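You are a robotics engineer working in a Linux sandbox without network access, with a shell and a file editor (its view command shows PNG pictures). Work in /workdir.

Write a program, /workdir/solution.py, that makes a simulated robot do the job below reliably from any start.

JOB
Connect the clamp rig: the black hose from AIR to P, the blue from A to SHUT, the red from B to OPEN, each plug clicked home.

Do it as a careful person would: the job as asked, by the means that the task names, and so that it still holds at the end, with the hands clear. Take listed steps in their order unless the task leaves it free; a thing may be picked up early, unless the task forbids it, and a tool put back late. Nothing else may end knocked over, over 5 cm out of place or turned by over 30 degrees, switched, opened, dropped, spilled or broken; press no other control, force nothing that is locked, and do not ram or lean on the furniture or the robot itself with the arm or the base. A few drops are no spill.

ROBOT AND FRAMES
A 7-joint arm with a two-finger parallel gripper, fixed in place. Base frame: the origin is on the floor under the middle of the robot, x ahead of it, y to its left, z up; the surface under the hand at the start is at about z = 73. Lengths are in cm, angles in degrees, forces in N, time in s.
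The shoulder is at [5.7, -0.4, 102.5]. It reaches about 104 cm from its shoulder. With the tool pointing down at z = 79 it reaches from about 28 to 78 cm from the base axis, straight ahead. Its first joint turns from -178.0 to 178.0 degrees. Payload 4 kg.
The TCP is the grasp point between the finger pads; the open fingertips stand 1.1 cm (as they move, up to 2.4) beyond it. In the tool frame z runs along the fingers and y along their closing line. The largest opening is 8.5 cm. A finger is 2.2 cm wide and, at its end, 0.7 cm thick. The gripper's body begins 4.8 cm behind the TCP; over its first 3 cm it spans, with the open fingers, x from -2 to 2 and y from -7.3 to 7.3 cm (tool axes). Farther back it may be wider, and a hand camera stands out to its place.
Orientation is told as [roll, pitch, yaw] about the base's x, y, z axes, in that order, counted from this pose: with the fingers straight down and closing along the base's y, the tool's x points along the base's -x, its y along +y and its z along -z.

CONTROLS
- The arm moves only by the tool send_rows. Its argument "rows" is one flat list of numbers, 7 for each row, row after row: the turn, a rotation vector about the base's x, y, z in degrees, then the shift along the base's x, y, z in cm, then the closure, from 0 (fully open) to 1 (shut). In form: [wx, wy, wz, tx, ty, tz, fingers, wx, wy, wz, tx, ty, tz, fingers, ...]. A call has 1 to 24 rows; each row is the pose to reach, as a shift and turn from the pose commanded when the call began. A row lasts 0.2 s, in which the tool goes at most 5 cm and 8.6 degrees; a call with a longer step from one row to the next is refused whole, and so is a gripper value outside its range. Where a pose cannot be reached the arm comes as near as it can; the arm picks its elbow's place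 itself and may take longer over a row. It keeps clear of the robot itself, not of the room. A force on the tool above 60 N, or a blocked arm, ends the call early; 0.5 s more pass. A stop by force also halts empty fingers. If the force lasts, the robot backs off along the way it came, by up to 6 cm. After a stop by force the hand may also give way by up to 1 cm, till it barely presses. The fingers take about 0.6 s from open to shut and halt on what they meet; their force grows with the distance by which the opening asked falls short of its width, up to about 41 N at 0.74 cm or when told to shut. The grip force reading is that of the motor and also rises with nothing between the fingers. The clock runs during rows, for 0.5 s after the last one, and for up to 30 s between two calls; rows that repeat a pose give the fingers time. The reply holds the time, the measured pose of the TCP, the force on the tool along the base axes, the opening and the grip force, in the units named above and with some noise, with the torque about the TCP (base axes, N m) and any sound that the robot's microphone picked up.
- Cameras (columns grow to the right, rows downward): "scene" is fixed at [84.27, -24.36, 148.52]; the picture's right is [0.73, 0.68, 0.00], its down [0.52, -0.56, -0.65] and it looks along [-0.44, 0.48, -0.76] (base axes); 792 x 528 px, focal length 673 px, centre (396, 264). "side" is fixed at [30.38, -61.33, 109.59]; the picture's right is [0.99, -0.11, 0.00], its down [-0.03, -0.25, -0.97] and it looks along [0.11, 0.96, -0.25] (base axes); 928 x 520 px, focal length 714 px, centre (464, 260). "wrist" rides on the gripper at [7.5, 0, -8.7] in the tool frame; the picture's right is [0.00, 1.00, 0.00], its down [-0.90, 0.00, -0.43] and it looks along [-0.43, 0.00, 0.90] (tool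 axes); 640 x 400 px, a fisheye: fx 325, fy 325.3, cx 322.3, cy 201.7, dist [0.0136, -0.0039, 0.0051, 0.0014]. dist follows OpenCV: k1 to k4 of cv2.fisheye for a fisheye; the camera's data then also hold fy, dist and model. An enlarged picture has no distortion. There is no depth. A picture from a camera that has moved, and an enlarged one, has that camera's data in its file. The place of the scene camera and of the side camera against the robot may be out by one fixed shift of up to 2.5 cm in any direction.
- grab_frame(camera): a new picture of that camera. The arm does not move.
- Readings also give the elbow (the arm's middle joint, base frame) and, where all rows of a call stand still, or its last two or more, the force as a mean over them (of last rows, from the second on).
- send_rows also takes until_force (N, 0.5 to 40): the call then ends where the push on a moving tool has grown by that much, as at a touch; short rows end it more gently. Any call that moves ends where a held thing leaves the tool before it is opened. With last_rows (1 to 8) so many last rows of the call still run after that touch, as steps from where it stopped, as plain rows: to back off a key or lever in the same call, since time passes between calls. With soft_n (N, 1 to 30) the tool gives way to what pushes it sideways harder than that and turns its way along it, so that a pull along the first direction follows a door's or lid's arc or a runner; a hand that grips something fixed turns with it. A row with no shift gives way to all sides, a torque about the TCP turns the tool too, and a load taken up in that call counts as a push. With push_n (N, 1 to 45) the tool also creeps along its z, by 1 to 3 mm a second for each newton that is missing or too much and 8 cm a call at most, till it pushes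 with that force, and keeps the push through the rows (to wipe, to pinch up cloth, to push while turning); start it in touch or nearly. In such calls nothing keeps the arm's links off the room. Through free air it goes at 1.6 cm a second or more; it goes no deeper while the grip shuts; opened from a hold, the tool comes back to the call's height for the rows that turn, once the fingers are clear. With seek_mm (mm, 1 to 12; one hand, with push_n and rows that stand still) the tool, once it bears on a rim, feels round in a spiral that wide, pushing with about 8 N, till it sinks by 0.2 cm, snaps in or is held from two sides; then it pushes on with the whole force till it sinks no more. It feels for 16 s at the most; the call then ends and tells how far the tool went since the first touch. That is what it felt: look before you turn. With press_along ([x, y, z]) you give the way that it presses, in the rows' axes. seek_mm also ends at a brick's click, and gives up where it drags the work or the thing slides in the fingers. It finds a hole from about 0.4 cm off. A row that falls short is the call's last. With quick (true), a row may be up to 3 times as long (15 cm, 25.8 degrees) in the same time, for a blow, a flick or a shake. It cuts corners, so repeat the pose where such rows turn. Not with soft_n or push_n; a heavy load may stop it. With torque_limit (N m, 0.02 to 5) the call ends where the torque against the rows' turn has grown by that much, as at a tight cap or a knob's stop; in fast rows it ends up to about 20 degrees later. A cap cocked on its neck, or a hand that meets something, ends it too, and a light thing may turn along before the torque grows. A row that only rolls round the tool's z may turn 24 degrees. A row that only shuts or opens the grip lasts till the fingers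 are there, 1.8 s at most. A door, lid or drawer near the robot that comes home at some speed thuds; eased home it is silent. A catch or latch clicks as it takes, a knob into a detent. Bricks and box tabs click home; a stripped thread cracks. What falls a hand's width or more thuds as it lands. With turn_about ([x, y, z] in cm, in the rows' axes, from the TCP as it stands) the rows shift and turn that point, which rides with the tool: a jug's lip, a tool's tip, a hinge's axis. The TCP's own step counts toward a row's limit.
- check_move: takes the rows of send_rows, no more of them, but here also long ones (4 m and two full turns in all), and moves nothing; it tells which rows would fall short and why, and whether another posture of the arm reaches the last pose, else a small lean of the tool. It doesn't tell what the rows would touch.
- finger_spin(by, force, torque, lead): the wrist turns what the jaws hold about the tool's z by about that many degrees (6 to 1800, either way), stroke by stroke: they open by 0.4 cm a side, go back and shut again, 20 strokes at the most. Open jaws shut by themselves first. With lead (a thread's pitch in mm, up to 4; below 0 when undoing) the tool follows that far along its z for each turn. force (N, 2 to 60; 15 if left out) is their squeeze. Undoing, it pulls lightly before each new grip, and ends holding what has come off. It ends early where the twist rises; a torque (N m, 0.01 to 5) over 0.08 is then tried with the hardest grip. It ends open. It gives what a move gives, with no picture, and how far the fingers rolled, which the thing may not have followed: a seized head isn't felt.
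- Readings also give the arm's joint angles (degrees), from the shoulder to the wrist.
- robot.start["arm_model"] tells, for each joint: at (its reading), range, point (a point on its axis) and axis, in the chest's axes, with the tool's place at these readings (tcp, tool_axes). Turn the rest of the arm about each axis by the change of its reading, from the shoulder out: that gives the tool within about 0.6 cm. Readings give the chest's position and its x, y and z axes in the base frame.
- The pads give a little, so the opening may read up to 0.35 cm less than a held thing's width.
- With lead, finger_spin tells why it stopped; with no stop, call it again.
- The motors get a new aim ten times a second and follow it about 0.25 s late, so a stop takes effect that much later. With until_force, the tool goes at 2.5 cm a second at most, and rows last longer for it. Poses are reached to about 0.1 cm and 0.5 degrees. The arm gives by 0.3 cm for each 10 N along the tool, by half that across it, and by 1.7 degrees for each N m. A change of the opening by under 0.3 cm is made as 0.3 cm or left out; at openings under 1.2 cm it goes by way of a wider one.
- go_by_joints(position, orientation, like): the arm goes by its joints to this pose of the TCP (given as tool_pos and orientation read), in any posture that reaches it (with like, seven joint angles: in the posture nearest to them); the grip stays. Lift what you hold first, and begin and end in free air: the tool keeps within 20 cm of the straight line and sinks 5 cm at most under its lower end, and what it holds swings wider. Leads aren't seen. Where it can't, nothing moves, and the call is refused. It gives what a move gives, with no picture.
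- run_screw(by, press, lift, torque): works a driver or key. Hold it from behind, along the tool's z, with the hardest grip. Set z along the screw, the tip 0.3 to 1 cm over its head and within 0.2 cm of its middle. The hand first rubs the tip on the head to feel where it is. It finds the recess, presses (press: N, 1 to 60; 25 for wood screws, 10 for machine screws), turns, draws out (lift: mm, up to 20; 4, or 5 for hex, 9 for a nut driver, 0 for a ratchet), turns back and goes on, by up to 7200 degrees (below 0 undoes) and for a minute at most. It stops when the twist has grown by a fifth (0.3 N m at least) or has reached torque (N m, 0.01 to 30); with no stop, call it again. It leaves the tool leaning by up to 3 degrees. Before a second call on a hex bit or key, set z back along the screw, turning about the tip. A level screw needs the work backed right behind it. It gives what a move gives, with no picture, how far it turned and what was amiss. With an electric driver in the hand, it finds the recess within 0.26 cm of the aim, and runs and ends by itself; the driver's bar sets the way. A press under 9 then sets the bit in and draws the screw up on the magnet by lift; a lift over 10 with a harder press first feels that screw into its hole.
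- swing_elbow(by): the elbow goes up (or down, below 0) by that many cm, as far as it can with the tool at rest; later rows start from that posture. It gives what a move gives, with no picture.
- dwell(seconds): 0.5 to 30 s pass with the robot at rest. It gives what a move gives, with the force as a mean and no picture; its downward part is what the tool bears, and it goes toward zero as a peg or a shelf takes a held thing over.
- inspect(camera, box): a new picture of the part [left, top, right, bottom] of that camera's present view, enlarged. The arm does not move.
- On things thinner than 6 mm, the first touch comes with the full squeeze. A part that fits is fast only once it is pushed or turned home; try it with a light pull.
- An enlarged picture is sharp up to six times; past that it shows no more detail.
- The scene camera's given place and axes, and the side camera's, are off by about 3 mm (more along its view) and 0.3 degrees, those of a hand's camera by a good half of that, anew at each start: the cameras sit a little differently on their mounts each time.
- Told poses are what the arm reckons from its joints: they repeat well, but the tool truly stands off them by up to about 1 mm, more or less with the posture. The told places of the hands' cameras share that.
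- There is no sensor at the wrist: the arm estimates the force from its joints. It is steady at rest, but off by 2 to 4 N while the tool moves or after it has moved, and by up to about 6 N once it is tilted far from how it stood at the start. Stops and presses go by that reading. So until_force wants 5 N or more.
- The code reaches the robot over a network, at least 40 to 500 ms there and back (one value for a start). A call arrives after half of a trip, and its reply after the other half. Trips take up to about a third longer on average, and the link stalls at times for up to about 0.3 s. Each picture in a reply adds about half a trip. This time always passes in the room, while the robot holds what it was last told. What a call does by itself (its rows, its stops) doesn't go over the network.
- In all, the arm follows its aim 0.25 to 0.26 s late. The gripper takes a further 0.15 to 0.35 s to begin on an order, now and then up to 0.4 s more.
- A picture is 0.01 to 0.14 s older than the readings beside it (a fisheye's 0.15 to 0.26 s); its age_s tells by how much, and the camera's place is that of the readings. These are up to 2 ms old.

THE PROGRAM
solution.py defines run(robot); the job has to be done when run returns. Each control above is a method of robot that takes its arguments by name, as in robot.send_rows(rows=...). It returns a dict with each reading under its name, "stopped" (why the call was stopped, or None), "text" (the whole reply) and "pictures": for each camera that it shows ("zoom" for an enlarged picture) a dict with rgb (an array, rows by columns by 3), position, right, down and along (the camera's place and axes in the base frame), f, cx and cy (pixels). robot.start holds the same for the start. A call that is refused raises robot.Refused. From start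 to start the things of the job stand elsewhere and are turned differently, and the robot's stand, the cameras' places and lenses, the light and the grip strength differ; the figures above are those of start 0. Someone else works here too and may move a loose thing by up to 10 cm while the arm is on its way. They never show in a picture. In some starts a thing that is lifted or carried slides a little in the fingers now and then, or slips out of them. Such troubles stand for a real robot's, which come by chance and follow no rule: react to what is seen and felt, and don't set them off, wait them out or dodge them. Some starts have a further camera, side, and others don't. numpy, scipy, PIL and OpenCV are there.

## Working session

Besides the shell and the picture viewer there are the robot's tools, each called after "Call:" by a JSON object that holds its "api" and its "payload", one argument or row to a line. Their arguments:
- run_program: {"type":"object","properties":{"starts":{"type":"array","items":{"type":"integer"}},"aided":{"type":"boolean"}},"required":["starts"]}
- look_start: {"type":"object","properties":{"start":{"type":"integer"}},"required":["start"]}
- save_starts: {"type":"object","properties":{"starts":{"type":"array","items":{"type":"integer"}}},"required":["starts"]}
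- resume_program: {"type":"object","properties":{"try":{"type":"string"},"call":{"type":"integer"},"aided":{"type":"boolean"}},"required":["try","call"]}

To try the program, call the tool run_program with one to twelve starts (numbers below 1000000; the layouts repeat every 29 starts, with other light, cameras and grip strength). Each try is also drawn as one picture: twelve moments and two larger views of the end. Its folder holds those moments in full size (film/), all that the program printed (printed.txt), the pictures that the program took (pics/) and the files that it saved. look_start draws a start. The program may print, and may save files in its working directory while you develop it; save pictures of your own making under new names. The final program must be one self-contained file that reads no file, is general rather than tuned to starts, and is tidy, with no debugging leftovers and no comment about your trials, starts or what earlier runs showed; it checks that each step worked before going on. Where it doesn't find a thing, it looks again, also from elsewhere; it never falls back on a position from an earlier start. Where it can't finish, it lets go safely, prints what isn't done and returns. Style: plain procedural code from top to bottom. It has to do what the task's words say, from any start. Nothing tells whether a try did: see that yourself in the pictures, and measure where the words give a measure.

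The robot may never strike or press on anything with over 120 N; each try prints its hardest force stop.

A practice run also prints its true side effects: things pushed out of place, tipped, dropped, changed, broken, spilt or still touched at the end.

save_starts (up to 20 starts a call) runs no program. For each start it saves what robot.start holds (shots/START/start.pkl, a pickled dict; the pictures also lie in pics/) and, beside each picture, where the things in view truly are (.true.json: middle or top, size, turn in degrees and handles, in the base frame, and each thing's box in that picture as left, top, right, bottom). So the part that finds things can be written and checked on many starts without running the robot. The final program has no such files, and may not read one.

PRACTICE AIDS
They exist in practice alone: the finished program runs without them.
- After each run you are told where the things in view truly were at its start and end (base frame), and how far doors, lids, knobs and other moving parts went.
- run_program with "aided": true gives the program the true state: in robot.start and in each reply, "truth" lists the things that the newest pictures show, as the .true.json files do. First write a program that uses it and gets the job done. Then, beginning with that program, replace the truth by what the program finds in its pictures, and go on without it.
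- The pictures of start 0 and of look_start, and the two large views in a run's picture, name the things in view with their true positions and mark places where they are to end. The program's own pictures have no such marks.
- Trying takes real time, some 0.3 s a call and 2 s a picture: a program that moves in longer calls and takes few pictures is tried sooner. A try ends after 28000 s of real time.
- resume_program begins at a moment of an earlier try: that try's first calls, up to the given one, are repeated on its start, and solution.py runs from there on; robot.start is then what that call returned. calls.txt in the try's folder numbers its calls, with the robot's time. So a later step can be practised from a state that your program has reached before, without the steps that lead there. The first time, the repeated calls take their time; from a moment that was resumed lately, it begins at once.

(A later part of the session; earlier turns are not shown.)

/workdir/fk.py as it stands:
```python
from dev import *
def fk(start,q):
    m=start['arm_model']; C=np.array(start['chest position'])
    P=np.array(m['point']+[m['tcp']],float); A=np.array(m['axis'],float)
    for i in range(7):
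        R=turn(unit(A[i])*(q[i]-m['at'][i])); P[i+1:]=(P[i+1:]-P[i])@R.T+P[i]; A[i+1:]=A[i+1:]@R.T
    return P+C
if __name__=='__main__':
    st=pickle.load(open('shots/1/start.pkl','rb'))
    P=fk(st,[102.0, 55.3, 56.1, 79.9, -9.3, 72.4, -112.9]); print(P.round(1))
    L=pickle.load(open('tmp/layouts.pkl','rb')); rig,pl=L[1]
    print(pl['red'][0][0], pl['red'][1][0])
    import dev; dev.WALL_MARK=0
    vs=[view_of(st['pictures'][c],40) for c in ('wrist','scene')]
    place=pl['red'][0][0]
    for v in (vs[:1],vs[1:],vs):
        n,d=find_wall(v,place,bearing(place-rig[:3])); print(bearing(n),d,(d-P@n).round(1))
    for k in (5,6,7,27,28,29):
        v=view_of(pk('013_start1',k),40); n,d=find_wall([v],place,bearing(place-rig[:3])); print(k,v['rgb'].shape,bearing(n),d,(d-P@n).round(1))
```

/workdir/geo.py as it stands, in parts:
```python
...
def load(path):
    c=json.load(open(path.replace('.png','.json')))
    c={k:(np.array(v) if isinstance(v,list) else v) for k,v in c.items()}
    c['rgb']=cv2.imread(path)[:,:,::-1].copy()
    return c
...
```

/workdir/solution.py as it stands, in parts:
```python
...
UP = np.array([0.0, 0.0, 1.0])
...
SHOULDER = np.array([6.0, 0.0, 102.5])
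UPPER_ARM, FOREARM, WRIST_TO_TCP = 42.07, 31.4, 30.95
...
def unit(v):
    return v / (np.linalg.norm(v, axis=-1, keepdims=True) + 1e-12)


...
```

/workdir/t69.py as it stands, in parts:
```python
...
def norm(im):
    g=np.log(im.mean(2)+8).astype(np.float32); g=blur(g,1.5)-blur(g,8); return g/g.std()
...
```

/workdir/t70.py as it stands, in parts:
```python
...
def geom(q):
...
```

```bash
cd /workdir; cp final_039.py solution.py; cat > t72.py <<'E'
from t70 import *
T=[r for f in sorted(glob.glob('runs/055*/sw.pkl')) for r in pickle.load(open(f,'rb'))]
def bl(pose):
    z=pose[1][:,2]; wrist=pose[0]-WRIST_TO_TCP*z; line=unit(wrist-SHOULDER); L=np.linalg.norm(wrist-SHOULDER)
    foot=(UPPER_ARM**2-FOREARM**2+L*L)/(2*L); rad=np.sqrt(max(UPPER_ARM**2-foot**2,0)); up=unit(UP-(UP@line)*line); side=np.cross(line,up)
    fore=unit(wrist-(SHOULDER+foot*line+rad*up)); return -np.degrees(np.arctan2(z@np.cross(side,fore),z@fore)),np.degrees(np.arcsin(z@side)),L
if __name__=='__main__':
    print(len(T)); n=0
    for r in T:
        G=[geom(l[0]) for l in r['log']]; dt=[l[2] for l in r['log']]; r['G']=G
    D=np.array([[l[2] for l in r['log']][1:] for r in T if len(r['log'])==5]); print(np.percentile(D,[5,50,90,95,99],axis=0).round(1))
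    for r in sorted(T,key=lambda r:-max(abs(g['sw']+np.interp(-g['bend'],[-40,0,30,80],[1.45,1.0,0.65,0.4])*g['lat']) for g in r['G']))[:45]:
        print(f"r{r['r']:.0f} p{r['pitch']} a{r['a']:.0f}",' | '.join(f"b{-g['bend']:.0f} l{g['lat']:.0f} sw{g['sw']:.0f} q5 {l[0][4]:.0f} q6 {l[0][5]:.0f} {l[2]:.1f}s" for g,l in list(zip(r['G'],r['log']))[1:]),[l[3][:50] for l in r['log'] if l[3]])
E
python3 t72.py
```

```text
389
[[2.2 3.1 1.5 2. ]
 [2.5 3.4 1.6 2.2]
 [3.3 3.5 1.7 3.1]
 [3.5 3.6 1.7 3.3]
 [4.1 4.1 1.8 3.6]]
r42 p33 a-29 b-25 l60 sw-3 q5 104 q6 59 4.0s | b-42 l60 sw36 q5 111 q6 101 3.2s | b-26 l60 sw36 q5 104 q6 97 1.6s | b71 l0 sw61 q5 47 q6 90 2.7s []
r40 p63 a-58 b-1 l30 sw-4 q5 91 q6 25 3.2s | b-13 l30 sw66 q5 104 q6 96 3.4s | b-1 l30 sw65 q5 93 q6 94 1.6s | b68 l-0 sw81 q5 54 q6 100 1.9s []
r38 p57 a-45 b2 l39 sw-16 q5 85 q6 22 3.3s | b-12 l40 sw34 q5 100 q6 74 3.2s | b2 l40 sw31 q5 89 q6 70 1.6s | b68 l-0 sw58 q5 43 q6 86 2.3s []
r39 p57 a-47 b-4 l31 sw-0 q5 97 q6 30 3.4s | b-18 l31 sw41 q5 106 q6 73 3.1s | b-4 l31 sw37 q5 94 q6 66 1.6s | b67 l-0 sw62 q5 45 q6 88 2.2s []
r37 p51 a-31 b5 l49 sw-10 q5 85 q6 38 3.3s | b-12 l49 sw-6 q5 102 q6 43 3.2s | b4 l49 sw-6 q5 86 q6 42 1.6s | b68 l0 sw8 q5 6 q6 68 3.0s []
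r39 p33 a-59 b28 l59 sw-16 q5 67 q6 47 3.1s | b19 l59 sw-23 q5 68 q6 38 3.3s | b28 l58 sw-30 q5 57 q6 34 1.6s | b68 l0 sw1 q5 -0 q6 68 2.6s []
r38 p39 a-42 b13 l55 sw-25 q5 73 q6 30 3.2s | b-0 l55 sw-32 q5 86 q6 22 3.4s | b13 l55 sw-26 q5 72 q6 30 1.6s | b68 l0 sw2 q5 1 q6 68 2.9s []
r37 p33 a-60 b41 l53 sw-11 q5 57 q6 53 2.7s | b32 l53 sw-14 q5 59 q6 46 3.4s | b42 l53 sw-11 q5 56 q6 53 1.6s | b68 l-0 sw6 q5 4 q6 68 2.5s []
r40 p39 a-42 b3 l57 sw-36 q5 82 q6 21 3.4s | b-9 l57 sw-64 q5 71 q6 -8 3.8s | b2 l57 sw-51 q5 64 q6 6 1.6s | b69 l0 sw-0 q5 -1 q6 69 2.9s []
r36 p57 a-56 b17 l37 sw-12 q5 60 q6 29 2.7s | b4 l37 sw-23 q5 74 q6 14 3.2s | b17 l37 sw-12 q5 59 q6 28 1.6s | b67 l0 sw4 q5 3 q6 68 2.3s []
r43 p39 a-49 b-19 l54 sw-54 q5 -1 q6 -11 4.1s | b-26 l55 sw-55 q5 -8 q6 -13 3.2s | b-20 l55 sw-54 q5 -4 q6 -11 1.6s | b69 l0 sw-12 q5 -11 q6 70 2.6s []
r40 p57 a-56 b43 l35 sw-5 q5 40 q6 49 2.3s | b31 l35 sw-8 q5 44 q6 38 3.4s | b43 l35 sw-5 q5 40 q6 49 1.6s | b70 l0 sw3 q5 1 q6 70 2.0s []
r41 p57 a-59 b35 l36 sw-7 q5 44 q6 43 2.3s | b25 l36 sw-10 q5 48 q6 34 3.2s | b37 l36 sw-7 q5 43 q6 44 1.6s | b70 l0 sw2 q5 1 q6 70 2.0s []
r53 p51 a49 b38 l-48 sw14 q5 -50 q6 50 2.5s | b27 l-48 sw18 q5 -53 q6 41 3.2s | b38 l-48 sw14 q5 -49 q6 50 1.6s | b81 l-0 sw-6 q5 -7 q6 81 2.0s []
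r37 p63 a-63 b16 l34 sw-12 q5 56 q6 25 2.5s | b3 l34 sw-27 q5 60 q6 6 3.2s | b16 l34 sw-15 q5 53 q6 23 1.5s | b67 l-0 sw3 q5 1 q6 67 2.2s []
r43 p51 a-16 b-19 l39 sw-61 q5 57 q6 -26 4.2s | b-36 l39 sw-70 q5 44 q6 -38 3.4s | b-19 l40 sw-61 q5 56 q6 -26 1.6s | b71 l0 sw5 q5 4 q6 71 3.8s []
r40 p63 a-48 b39 l32 sw-5 q5 38 q6 46 2.3s | b27 l32 sw-8 q5 44 q6 35 3.4s | b40 l32 sw-4 q5 39 q6 46 1.6s | b70 l0 sw2 q5 1 q6 70 2.0s []
r56 p45 a23 b-33 l-32 sw55 q5 -23 q6 -28 3.4s | b-44 l-31 sw60 q5 -15 q6 -35 3.4s | b-32 l-32 sw55 q5 -23 q6 -28 1.6s | b81 l0 sw-4 q5 -5 q6 81 3.4s []
r42 p57 a-57 b39 l35 sw-7 q5 41 q6 46 2.3s | b29 l35 sw-10 q5 44 q6 36 3.2s | b40 l35 sw-7 q5 40 q6 46 1.6s | b71 l0 sw2 q5 1 q6 71 2.0s []
r41 p45 a-64 b7 l49 sw-31 q5 70 q6 19 3.6s | b-2 l50 sw-47 q5 52 q6 2 3.2s | b6 l50 sw-43 q5 44 q6 8 1.6s | b68 l0 sw-3 q5 -3 q6 68 2.4s []
r41 p63 a-14 b-4 l32 sw-37 q5 64 q6 -7 3.1s | b-22 l32 sw-54 q5 49 q6 -28 3.2s | b-5 l32 sw-38 q5 62 q6 -7 1.6s | b69 l-0 sw5 q5 3 q6 69 3.0s []
r45 p51 a24 b-24 l-35 sw57 q5 -40 q6 -26 3.4s | b-38 l-35 sw64 q5 -30 q6 -37 3.9s | b-25 l-36 sw57 q5 -38 q6 -26 1.6s | b71 l0 sw-3 q5 -4 q6 72 4.0s []
r55 p39 a62 b46 l-56 sw18 q5 -50 q6 56 2.6s | b38 l-56 sw20 q5 -51 q6 51 3.4s | b45 l-56 sw19 q5 -50 q6 55 1.5s | b82 l0 sw-3 q5 -5 q6 82 2.4s []
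r53 p57 a47 b39 l-40 sw11 q5 -44 q6 47 2.4s | b29 l-40 sw14 q5 -46 q6 40 3.4s | b39 l-40 sw11 q5 -43 q6 47 1.6s | b81 l0 sw-5 q5 -6 q6 81 2.0s []
r51 p33 a-49 b-24 l63 sw-68 q5 26 q6 -5 3.2s | b-29 l62 sw-70 q5 20 q6 -4 4.0s | b-25 l62 sw-68 q5 23 q6 -5 1.6s | b74 l0 sw-3 q5 -4 q6 74 3.0s []
r49 p33 a-43 b-29 l57 sw-66 q5 22 q6 -13 3.0s | b-37 l58 sw-68 q5 14 q6 -14 3.2s | b-30 l57 sw-65 q5 20 q6 -13 1.6s | b73 l0 sw-3 q5 -4 q6 73 2.8s []
r42 p63 a-50 b-6 l19 sw-26 q5 52 q6 -10 3.1s | b-19 l20 sw-37 q5 45 q6 -24 3.2s | b-8 l19 sw-27 q5 51 q6 -11 1.7s | b69 l0 sw8 q5 6 q6 69 3.1s []
r39 p45 a-46 b23 l52 sw-25 q5 56 q6 32 2.6s | b10 l52 sw-34 q5 60 q6 20 3.2s | b23 l52 sw-26 q5 56 q6 32 1.5s | b69 l0 sw3 q5 2 q6 69 2.4s []
r38 p57 a61 b43 l-38 sw9 q5 -42 q6 49 2.4s | b32 l-38 sw12 q5 -45 q6 40 3.1s | b43 l-38 sw10 q5 -42 q6 49 1.6s | b69 l-0 sw1 q5 0 q6 69 1.9s []
r44 p63 a47 b41 l-34 sw7 q5 -40 q6 48 2.2s | b29 l-34 sw11 q5 -44 q6 38 3.4s | b41 l-34 sw7 q5 -40 q6 48 1.5s | b72 l0 sw-2 q5 -2 q6 72 2.0s []
r40 p33 a-48 b-8 l60 sw-59 q5 1 q6 -4 4.8s | b-18 l60 sw-60 q5 -6 q6 -8 3.1s | b-10 l60 sw-59 q5 -1 q6 -6 1.6s | b69 l0 sw-13 q5 -11 q6 70 2.4s []
r39 p57 a-41 b20 l39 sw-17 q5 51 q6 27 2.5s | b6 l39 sw-28 q5 56 q6 11 3.4s | b19 l39 sw-18 q5 51 q6 27 1.6s | b69 l0 sw6 q5 4 q6 69 2.2s []
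r52 p57 a51 b47 l-39 sw9 q5 -40 q6 54 2.2s | b38 l-39 sw12 q5 -42 q6 46 3.3s | b47 l-39 sw10 q5 -40 q6 54 1.6s | b81 l-0 sw-4 q5 -5 q6 81 1.9s []
r47 p45 a69 b52 l-50 sw14 q5 -46 q6 58 2.5s | b44 l-50 sw16 q5 -47 q6 52 4.2s | b52 l-50 sw15 q5 -46 q6 58 1.6s | b75 l-0 sw-1 q5 -2 q6 75 2.2s []
r54 p39 a19 b-40 l-41 sw66 q5 -19 q6 -28 3.3s | b-53 l-40 sw71 q5 -10 q6 -34 3.4s | b-41 l-41 sw66 q5 -18 q6 -28 1.6s | b79 l0 sw-3 q5 -4 q6 79 3.3s []
r41 p57 a-20 b-7 l38 sw-46 q5 64 q6 -10 3.1s | b-24 l37 sw-59 q5 49 q6 -28 3.2s | b-7 l38 sw-46 q5 63 q6 -10 1.8s | b69 l-0 sw5 q5 3 q6 69 3.6s []
r48 p51 a67 b44 l-43 sw13 q5 -43 q6 51 2.3s | b36 l-43 sw15 q5 -45 q6 44 3.4s | b45 l-43 sw13 q5 -42 q6 52 1.8s | b74 l0 sw-1 q5 -2 q6 74 2.0s []
r38 p39 a56 b11 l-56 sw37 q5 -70 q6 22 3.3s | b-0 l-57 sw55 q5 -52 q6 3 3.6s | b10 l-56 sw51 q5 -45 q6 9 1.6s | b67 l0 sw6 q5 4 q6 68 2.6s []
r55 p33 a11 b-66 l-34 sw56 q5 7 q6 -48 3.6s | b-77 l-32 sw59 q5 14 q6 -54 3.4s | b-65 l-34 sw56 q5 6 q6 -48 1.6s | b79 l0 sw1 q5 -1 q6 79 3.4s []
r51 p33 a-43 b-17 l63 sw-65 q5 30 q6 1 3.0s | b-24 l63 sw-68 q5 24 q6 -1 3.1s | b-17 l63 sw-64 q5 28 q6 1 1.6s | b77 l0 sw-2 q5 -3 q6 77 2.8s []
r42 p57 a56 b34 l-35 sw10 q5 -42 q6 41 2.2s | b23 l-34 sw14 q5 -46 q6 31 3.4s | b35 l-34 sw10 q5 -41 q6 41 1.5s | b71 l-0 sw1 q5 -1 q6 71 2.0s []
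r53 p57 a54 b48 l-38 sw10 q5 -38 q6 53 2.2s | b37 l-38 sw12 q5 -40 q6 45 3.4s | b47 l-37 sw10 q5 -38 q6 53 1.5s | b81 l-0 sw-4 q5 -5 q6 81 2.0s []
r46 p57 a-9 b-24 l-13 sw24 q5 -18 q6 -25 2.9s | b-41 l-12 sw28 q5 -14 q6 -42 3.2s | b-24 l-14 sw23 q5 -16 q6 -25 1.7s | b72 l0 sw-2 q5 -3 q6 72 3.3s []
r42 p57 a-26 b-11 l25 sw-34 q5 46 q6 -14 3.1s | b-28 l25 sw-44 q5 36 q6 -31 3.4s | b-12 l24 sw-34 q5 42 q6 -15 1.6s | b69 l-0 sw6 q5 4 q6 70 3.0s []
r55 p39 a0 b-58 l-17 sw31 q5 1 q6 -54 3.5s | b-69 l-15 sw33 q5 4 q6 -64 3.2s | b-58 l-17 sw30 q5 1 q6 -54 1.6s | b79 l-0 sw-5 q5 -6 q6 79 3.4s []
```

```bash
cd /workdir && md5sum solution.py final_039.py && wc -l src/*.py && cat build.sh && cat src/c_plan.py
```

```text
44c10a31959bbd0a46e8a6ee97378be9  solution.py
44c10a31959bbd0a46e8a6ee97378be9  final_039.py
  138 src/a_head.py
  359 src/b_vision.py
  358 src/c_plan.py
  151 src/d_motion.py
  320 src/e_job.py
  110 src/z_dev.py
 1436 total
#!/bin/bash
cd /workdir
python3 - "$1" <<'P'
import glob,sys,ast
s='\n\n\n'.join(open(f).read().strip('\n') for f in sorted(glob.glob('src/[a-y]_*.py')))+'\n'
open('final.py','w').write(s)
if sys.argv[1]!='final': s+=open('src/z_dev.py').read()
ast.parse(s); open('solution.py','w').write(s); print(len(s.splitlines()),'lines')
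P

# ---------------------------------------------------------------- poses and paths

def twist(axes):
    """The yaw that the tool would have if it were tilted to point straight down."""
    x, z = axes[..., 0], axes[..., 2]
    return bearing((z - UP) * x[..., 2:] / (z[..., 2:] - 1) - x)


def upright_tool(yaw):
    forward = -heading(yaw)
    return np.stack([forward, np.cross(-UP, forward), -UP + 0 * forward], -1)


def winding(pose):
    """How far the last joint is turned from its upper limit, which lies at about 0."""
    return (bearing(pose[0] - SHOULDER) - twist(pose[1])) % 360


def within_reach(position, nearest, farthest):
    """The position, drawn in or out to this range of distances from the arm's first axis."""
    radius = span(position, SHOULDER)[..., None]
    return position + heading(bearing(position - SHOULDER)) * (radius.clip(nearest, farthest) - radius)


def blend(pose, other, part):
    """The poses that lie this part of the way from one to the other."""
    return pose[0] + part * (other[0] - pose[0]), turn(part * turn_between(pose[1], other[1])) @ pose[1]


def along(poses):
    """The poses with others in between."""
    return [blend(a, b, part) for a, b in zip(poses, poses[1:]) for part in (0, 0.35, 0.7)] + poses[-1:]


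def orbit(pivot, start, end, arc, spin):
    """Upright poses from the start pose to the end position that go round the pivot by arc and turn by spin."""
    poses = []
    for part in np.linspace(0, 1, 2 + int(max(abs(arc) / 30, abs(spin) / 60)))[1:]:
        radius = span(start[0], pivot) * (1 - part) + span(end, pivot) * part
        position = pivot + radius * heading(bearing(start[0] - pivot) + part * arc)
        poses.append((at_height(position, start[0][2] * (1 - part) + end[2] * part),
                      upright_tool(twist(start[1]) + part * spin)))
    return poses


def holding(plug, side, hold):
    """The tool's pose when it has the plug as in hold and leans off the plug's axis towards side."""
    def frame(axis, towards):
        towards = unit(towards - dot(towards, axis) * axis)
        return np.stack(np.broadcast_arrays(axis, towards, np.cross(axis, towards)), -1)

    axes = frame(plug[1], side) @ np.swapaxes(frame(hold[1], np.cross([0, 1.0, 0], hold[1])), -1, -2)
    return plug[0] - (axes @ hold[0][..., None])[..., 0], axes


def pad_hold(pitch, depth):
    """A plug in the tool's frame, at this pitch to the fingers and so deep inside the pads' corner.

    It stands out so far that the fingertips stay clear of a socket's rim.
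    """
    sin, cos = np.sin(np.radians(pitch)), np.cos(np.radians(pitch))
    axis, side = np.array([sin, 0, cos]), np.array([cos, 0, -sin])
    pads_end = min(0.6, depth / sin / cos / 2, PLUG_FRONT - 0.6 * sin / cos)
    return PAD_CORNER + depth * side + min(depth * sin / cos - pads_end, 0.95) * axis, axis


def seated_plug(rig, socket):
    return on_rig(rig, SOCKETS[socket]) + PLUG_FRONT * UP, -UP


def seated_ends(cell, socket):
    """The other end of the hose that belongs in this socket, in a list that is empty until that end is home."""
    return [seated_plug(cell["rig"], PARTNERS[socket])] if PARTNERS[socket] in cell["seated"] else []


def over_socket(top, height, lean, hold):
    """The tool's pose with the plug upright and its tip this high over a socket's top."""
    return holding((top + (PLUG_TIP + height) * UP, -UP), heading(lean), hold)


def way_in(pose, axis):
    """The poses by which the empty hand comes down to this one at a plug: high and upright, near, there."""
    steep, closing = max(-axis[2], 0), pose[1][..., 1]
    back = unit((1 - steep) * (UP - dot(UP, closing) * closing) - steep * pose[1][..., 2])
    near = pose[0] + 6.5 * back, pose[1]
    high = within_reach(at_height(near[0] + 5 * back, HIGH_Z), 30, 58)
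    return [(high, upright_tool(twist(pose[1]))), near, pose]


# ---------------------------------------------------------------- what is in the way

def arch(plug, other):
    """Points on the hose between two plugs."""
    t = np.linspace(0, 1, 40)[:, None]
    a, b = plug[0] + PLUG_REAR * plug[1], other[0] + PLUG_REAR * other[1]
    spread = 2.5 * heading(bearing(b - a))
    for pull in np.arange(4, 30):
        c, d = a - pull * plug[1] - spread, b - pull * other[1] + spread
        points = (1 - t) ** 3 * a + 3 * t * (1 - t) ** 2 * c + 3 * t ** 2 * (1 - t) * d + t ** 3 * b
        if np.linalg.norm(np.diff(points, axis=0), axis=1).sum() > HOSE_LENGTH:
            break
    return points


def balls(points, radius):
    return np.column_stack([points, np.full(len(points), radius)])


def plug_balls(plug):
    return balls(plug[0] + np.array([-1.6, -0.8, 0, 0.8])[:, None] * plug[1], 0.72)


def block_tops(rig):
    return on_rig(rig, [(x, y, top) for x0, x1, y0, y1, top in BLOCKS
                        for x in np.linspace(x0, x1, int(x1 - x0) + 2) for y in np.linspace(y0, y1, int(y1 - y0) + 2)])


def obstacles(rig, seated, socket=None):
    """Balls (x, y, z, radius) for what is hard, less the given socket, and for the hoses that are in place."""
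    hard = [balls(block_tops(rig), 0.0)]
    hard += [balls(on_rig(rig, [top]) - 0.7 * UP, 0.8) for name, top in SOCKETS.items() if name != socket]
    hard += [plug_balls(seated_plug(rig, name)) for name in seated if name != socket]
    soft = [np.zeros((1, 4))]
    soft += [balls(arch(seated_plug(rig, a), seated_plug(rig, b)), 0.3) for _, a, b in HOSES if {a, b} <= seated]
    return np.vstack(hard), np.vstack(soft)


def floor_under(rig, points, blocks=()):
    """The height of the table, the rig's plate or one of these blocks under the points."""
    x, y, _ = np.moveaxis((points - rig[:3]) @ turn(rig[3] * UP), -1, 0)
    heights = [top * (x > x0 - 0.3) * (x < x1 + 0.3) * (y > y0 - 0.3) * (y < y1 + 0.3)
               for x0, x1, y0, y1, top in [PLATE, *blocks]]
    return rig[2] + np.max(heights, 0)


def hand_boxes():
    """The hand, its fingers GAP apart, as boxes of (x, |y|, z) ranges."""
    fingers = np.array(FINGER_BOXES) + np.array([0, 0, 1, 1, 0, 0]) * GAP / 2
    return np.vstack([fingers, BODY_BOXES]).reshape(-1, 3, 2).astype(np.float32)


def clearance(pose, things):
    """The least gap between the hand and the balls; it is below zero where they overlap."""
    x, y, z = np.moveaxis((things[:, :3] - pose[0][..., None, :]) @ pose[1], -1, 0).astype(np.float32)
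    y, least = abs(y), np.inf
    for (x0, x1), (y0, y1), (z0, z1) in hand_boxes():
        sideways = np.maximum(y0 - y, y - y1) if y0 else y - y1
        outside = np.maximum(np.maximum(x0 - x, x - x1), np.maximum(z0 - z, z - z1))
        least = np.minimum(least, np.maximum(outside, sideways))
    return np.min(least - things[:, 3], -1)


# ---------------------------------------------------------------- choosing a grasp

def reach_cost(pose, wall):
    """0 where the arm takes the pose with ease, and 20 or more where it cannot or would meet the wall."""
    wrist = pose[0] - WRIST_TO_TCP * pose[1][..., 2]
    line, length = unit(wrist - SHOULDER), np.linalg.norm(wrist - SHOULDER, axis=-1, keepdims=True)
    foot = (UPPER_ARM ** 2 - FOREARM ** 2 + length ** 2) / (2 * length)
    radius = np.sqrt(np.maximum(UPPER_ARM ** 2 - foot ** 2, 0))
    upward = unit(UP - dot(UP, line) * line)
    bend, farthest = 180, np.maximum(pose[0] @ wall[0], wrist @ wall[0])
    for swivel in (-40, -20, 0, 20, 40):
        out = np.cos(np.radians(swivel)) * upward + np.sin(np.radians(swivel)) * np.cross(line, upward)
        elbow = SHOULDER + foot * line + radius * out
        bend = np.minimum(bend, angle_between(wrist - elbow, pose[1][..., 2]) + 0.15 * abs(swivel))
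        farthest = np.maximum(farthest, elbow @ wall[0])
    return (np.interp(length[..., 0], [25, 26, 33, 67, 72, 73], [22, 2, 0, 0, 1, 21])
            + np.interp(bend, [105, 116, 122], [0, 1.5, 21.5])
            + np.interp(wall[1] - farthest, [9, 12, 17], [22, 3, 0]))


def path_cost(cell, poses, hard, soft):
    """How hard the poses are to reach, and how near they bring the hand to things."""
    corners = np.array([(x, sign * y, z) for xs, ys, zs in hand_boxes()
                        for x in xs for y in ys for z in zs for sign in (-1, 1)])
    worst = 0
    for pose in poses:
        points = pose[0][..., None, :] + corners @ np.swapaxes(pose[1], -1, -2)
        height = points[..., 2] - floor_under(cell["rig"], points)
        tips, rest = height[..., :32].min(-1), height[..., 32:].min(-1)
        gap = np.minimum(clearance(pose, hard), rest - 0.4)
        worst = np.maximum(worst, np.stack([
            reach_cost(pose, cell["wall"]), 20 * ramp(tips, 0.05, -0.3),
            np.interp(gap, [-0.2, 0.3, 1.3], [22.5, 2.5, 0]),
            np.interp(clearance(pose, soft), [-1.5, 0, 1.5], [12, 3, 0])]))
    return worst.sum(0)


def footprint_cost(views, pose):
    """How much hose the pictures show where the fingertips would come down."""
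    spots = np.array([(x, sign * (GAP / 2 + y), 2.3) for x in (-1, -0.5) for y in (-0.1, 0.4, 0.8) for sign in (-1, 1)])
    points = pose[0][..., None, :] + spots @ np.swapaxes(pose[1], -1, -2)
    seen = [sample(view, view["red"] + view["blue"] + ramp(view["black"], 0.5, 0.9), points) for view in views]
    return 10 * np.min(seen, 0).mean(-1) if views else 0


def cover_cost(views, colour, plug):
    """How much the pictures show of another hose lying across the plug or against its sides."""
    offsets = np.array([BODY_SIDE[2] * UP, 0.95 * across(plug[1])[0], -0.95 * across(plug[1])[0]])
    lines = plug[0] + np.linspace(PLUG_REAR, PLUG_TIP, 10)[:, None] * plug[1] + offsets[:, None]
    seen = [sum(sample(view, view[other], lines) for other in {"red", "blue"} - {colour}).mean(-1) for view in views]
    return np.min(seen, 0) @ [12, 8, 8] if views else 0


def take_costs(cell, colour, plug, others, holds, views):
    """The sides from which the hand may come at a plug, and the cost of each for each hold."""
    hard, soft = obstacles(cell["rig"], cell["seated"])
    hard = np.vstack([hard] + [plug_balls(other) for other in others])
    standing = plug[1][2] < -0.5
    if standing:
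        soft = np.vstack([soft] + [balls(arch(plug, other), -0.5) for other in others])
    sides = heading(BEARINGS)[:, :2] @ np.array(across(plug[1]))
    sides = sides[sides[:, 2] > -0.65]
    costs = []
    for hold in holds:
        pose = holding(plug, sides, hold)
        cost = path_cost(cell, along(way_in(pose, plug[1])), hard, soft)
        costs.append(cost if standing else cost + footprint_cost(views, pose) + 2 * (1 - sides[:, 2]))
    return sides, np.array(costs) + cover_cost(views, colour, plug)


def push_cost(cell, socket, hold, leans, heights):
    """The cost of bringing a plug, held so, down into the socket with the hand leaning towards these bearings."""
    hard, soft = obstacles(cell["rig"], cell["seated"], socket)
    plug = seated_plug(cell["rig"], socket)
    soft = np.vstack([soft] + [balls(arch(plug, other), -0.5) for other in seated_ends(cell, socket)])
    pose = holding(plug, heading(leans), hold)
    above = [(pose[0] + height * UP, pose[1]) for height in heights]
    return path_cost(cell, along(way_in(pose, -UP))[1:] + above, hard, soft)


def standing_plug(rig, socket, direction):
    """How a hose's free end stands on this side of the socket that holds its other end."""
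    spot = on_rig(rig, SOCKETS[socket]) + LOOP_WIDTH * heading(direction)
    return at_height(spot, floor_under(rig, spot, BLOCKS) + PLUG_TIP), unit(-UP - 0.15 * heading(direction))


def landing_costs(cell, socket):
    """For each bearing from a socket, how hard its hose would be to finish if the free end came to stand there."""
    plugs = [standing_plug(cell["rig"], socket, direction) for direction in BEARINGS[::2]]
    options = grasp_options(dict(cell, seated=cell["seated"] | {socket}), PARTNERS[socket], plugs, [])
    costs = [min([option["cost"] for option in options if option["plug"] is plug], default=TOO_COSTLY)
             + 6 * ramp(span(plug[0], block_tops(cell["rig"])).min(), 3, 1) for plug in plugs]
    return np.interp(BEARINGS, BEARINGS[::2], ndimage.gaussian_filter1d(costs, 0.9, mode="wrap"), period=360)


def tether_arc(cell, socket, plug):
    """The way round its seated end, as a signed angle, by which a hose's free end best gets to its socket."""
    rig = cell["rig"]
    pivot, end = on_rig(rig, SOCKETS[PARTNERS[socket]]), at_height(on_rig(rig, SOCKETS[socket]), TETHER_Z)
    start, soft = (at_height(plug[0], TETHER_Z), TOOL_DOWN), obstacles(rig, cell["seated"])[1]

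    def cost(arc):
        gap = min(span(position, soft).min() for position, _ in orbit(pivot, start, end, arc, 0))
        return abs(arc) / 100 + 2 * ramp(gap, 5, 1)

    arc = (bearing(end - pivot) - bearing(plug[0] - pivot)) % 360
    return min(arc, arc - 360, key=cost)


def grasp_options(cell, socket, plugs, views):
    """Ways to take one of the free plugs and push it into the socket."""
    top, anchors = on_rig(cell["rig"], SOCKETS[socket]), seated_ends(cell, socket)
    chord = bearing(on_rig(cell["rig"], SOCKETS[PARTNERS[socket]]) - top)
    shapes = [(pitch, depth) for pitch in (21, 27, 33, 39, 45, 51, 57, 63) for depth in (0.5, 0.8)]
    holds, typical = [pad_hold(*shape) for shape in shapes], pad_hold(39, 0.5)
    heights = [3, 8] if anchors or not cell["seated"] else [8, 18, CARRY_Z - top[2] - 2]
    pushes = np.array([push_cost(cell, socket, hold, BEARINGS, heights) + abs(pitch - 40) / 20 + 2 * (0.8 - depth)
                       for hold, (pitch, depth) in zip(holds, shapes)])
    pushing = over_socket(top, 0, BEARINGS, typical)
    sequels = None if anchors else landing_costs(cell, socket)
    options = []
    for plug in plugs:
        others = anchors or [other for other in plugs if other is not plug]
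        sides, takes = take_costs(cell, COLOURS[socket], plug, others, holds, views)
        costs = takes[:, :, None] + pushes[:, None]
        taking = holding(plug, sides, typical)
        winds = winding(taking)[:, None] + 0 * BEARINGS
        spins = twist(pushing[1]) - twist(taking[1])[:, None]
        apart = others[0][0] - plug[0] if others else across(plug[1])[0]
        bends = np.degrees(np.arctan2(np.cross(sides, plug[1]) @ apart, sides @ apart))[:, None] % 360
        landings = BEARINGS + bends + LOOP_CURL
        if anchors:
            arc, skews = tether_arc(cell, socket, plug), bends - (chord - BEARINGS) % 360
            spins = arc + skews + wrap(spins - arc - skews)
            ends = winds - spins + wrap(winding(pushing) - winds + spins)
            wound = np.maximum(abs(winds - 180), abs(ends - 180))
            costs += np.interp(wound, [160, 172, 180], [0, 1.5, 20]) + ((arc - skews) / 200) ** 2 + (skews / 130) ** 2
        else:
            arc = 0
            costs += np.interp(landings, BEARINGS, sequels - sequels.min(), period=360)
        for i, j in zip(*np.nonzero(costs.min(0) < TOO_COSTLY)):
            k = costs[:, i, j].argmin()
            options.append({"cost": costs[k, i, j], "plug": plug, "others": others, "side": sides[i],
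                            "hold": holds[k], "lean": BEARINGS[j], "wind": winds[i, j], "spin": spins[i, j],
                            "arc": arc, "landing": landings[i, j]})
    return options


def shifting_options(cell, socket, plugs, views):
    """Ways to take one of the free plugs, also off centre or by its hose, only to set it down elsewhere."""
    shapes = [(pitch, depth, 0, aside) for pitch in (10, 20, 35, 50, 65, 80) for depth in (0.5, 0.8)
              for aside in (0, -0.45, 0.45)]
    shapes += [(pitch, 0.5, back, aside) for pitch, back in ((35, 3.2), (80, 3.55)) for aside in (0, -0.85, 0.85)]
    holds = [(centre + back * axis + [0, aside, 0], axis)
             for pitch, depth, back, aside in shapes for centre, axis in [pad_hold(pitch, depth)]]
    options = []
    for plug in plugs:
        others = seated_ends(cell, socket) + [other for other in plugs if other is not plug]
        sides, costs = take_costs(cell, COLOURS[socket], plug, others, holds, views)
        costs += min(span(resting_place(cell, plug, others), plug[0]), 12) / 2 - 3
        options += [{"cost": cost + shapes[k][2] + abs(shapes[k][3]), "plug": plug, "others": others,
                     "side": sides[i], "hold": holds[k], "lean": np.nan}
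                    for (k, i), cost in np.ndenumerate(costs) if cost < 20]
    return options


def wary_cost(cell, option):
    """An option's cost, raised for what it shares with those that have failed; a mere slip counts for less."""
    cost = option["cost"]
    for failed in cell["failed"]:
        same_plug = np.linalg.norm(option["plug"][0] - failed["plug"][0]) < 2
        same_grasp = same_plug and angle_between(option["side"], failed["side"]) < 25
        same_lean = abs(wrap(option["lean"] - failed["lean"])) < 15
        weight = 0.2 if failed.get("slipped") else 1
        cost += weight * (1.5 * same_grasp + 1.5 * same_lean + 4 * (same_grasp and same_lean))
    return cost


def fetch_path(option):
    """The poses from high over a plug down to its grasp."""
    return way_in(holding(option["plug"], option["side"], option["hold"]), option["plug"][1])


def delivery_path(cell, socket, option):
    """The poses from an upright one over the place where a plug was taken to its hovering over the socket."""
    high, near, _ = fetch_path(option)
    hover = over_socket(on_rig(cell["rig"], SOCKETS[socket]), HOVER, option["lean"], option["hold"])
    for pivot, _ in seated_ends(cell, socket):
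        lifted, end = (at_height(near[0], TETHER_Z), high[1]), at_height(hover[0], TETHER_Z)
        arc = option["arc"] + wrap(bearing(end - pivot) - bearing(lifted[0] - pivot) - option["arc"])
        spin = option["spin"] + wrap(twist(hover[1]) - twist(high[1]) - option["spin"])
        return [lifted] + orbit(pivot, lifted, end, arc, spin) + [hover]
    stage = within_reach(at_height(high[0], CARRY_Z), 42, 50), upright_tool(twist(hover[1]))
    return [stage, (at_height(hover[0], CARRY_Z if cell["seated"] else HIGH_Z), hover[1]), hover]


def resting_place(cell, plug, others):
    """A place on the table beside the plug, in easy reach and clear of the rig, the wall and the other plugs."""
    steps = np.arange(-30, 31.0)
    spots = at_height(plug[0], TABLE_Z) + lattice(steps, steps, [0]).reshape(-1, 3)
    lacks = [abs(span(spots, SHOULDER) - 51) - 5, 22 - span(spots, cell["rig"]),
             spots @ cell["wall"][0] + 22 - cell["wall"][1]]
    lacks += [6 - span(spots, centre + ahead * axis) for centre, axis in [plug, *others] for ahead in range(-8, 9, 4)]
    retakes = reach_cost(holding((spots, heading(bearing(plug[1]))), UP, pad_hold(57, 0.5)), cell["wall"])
    return spots[np.argmin(span(spots, plug[0]) + retakes + 4 * np.maximum(lacks, 0).sum(0))]
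```

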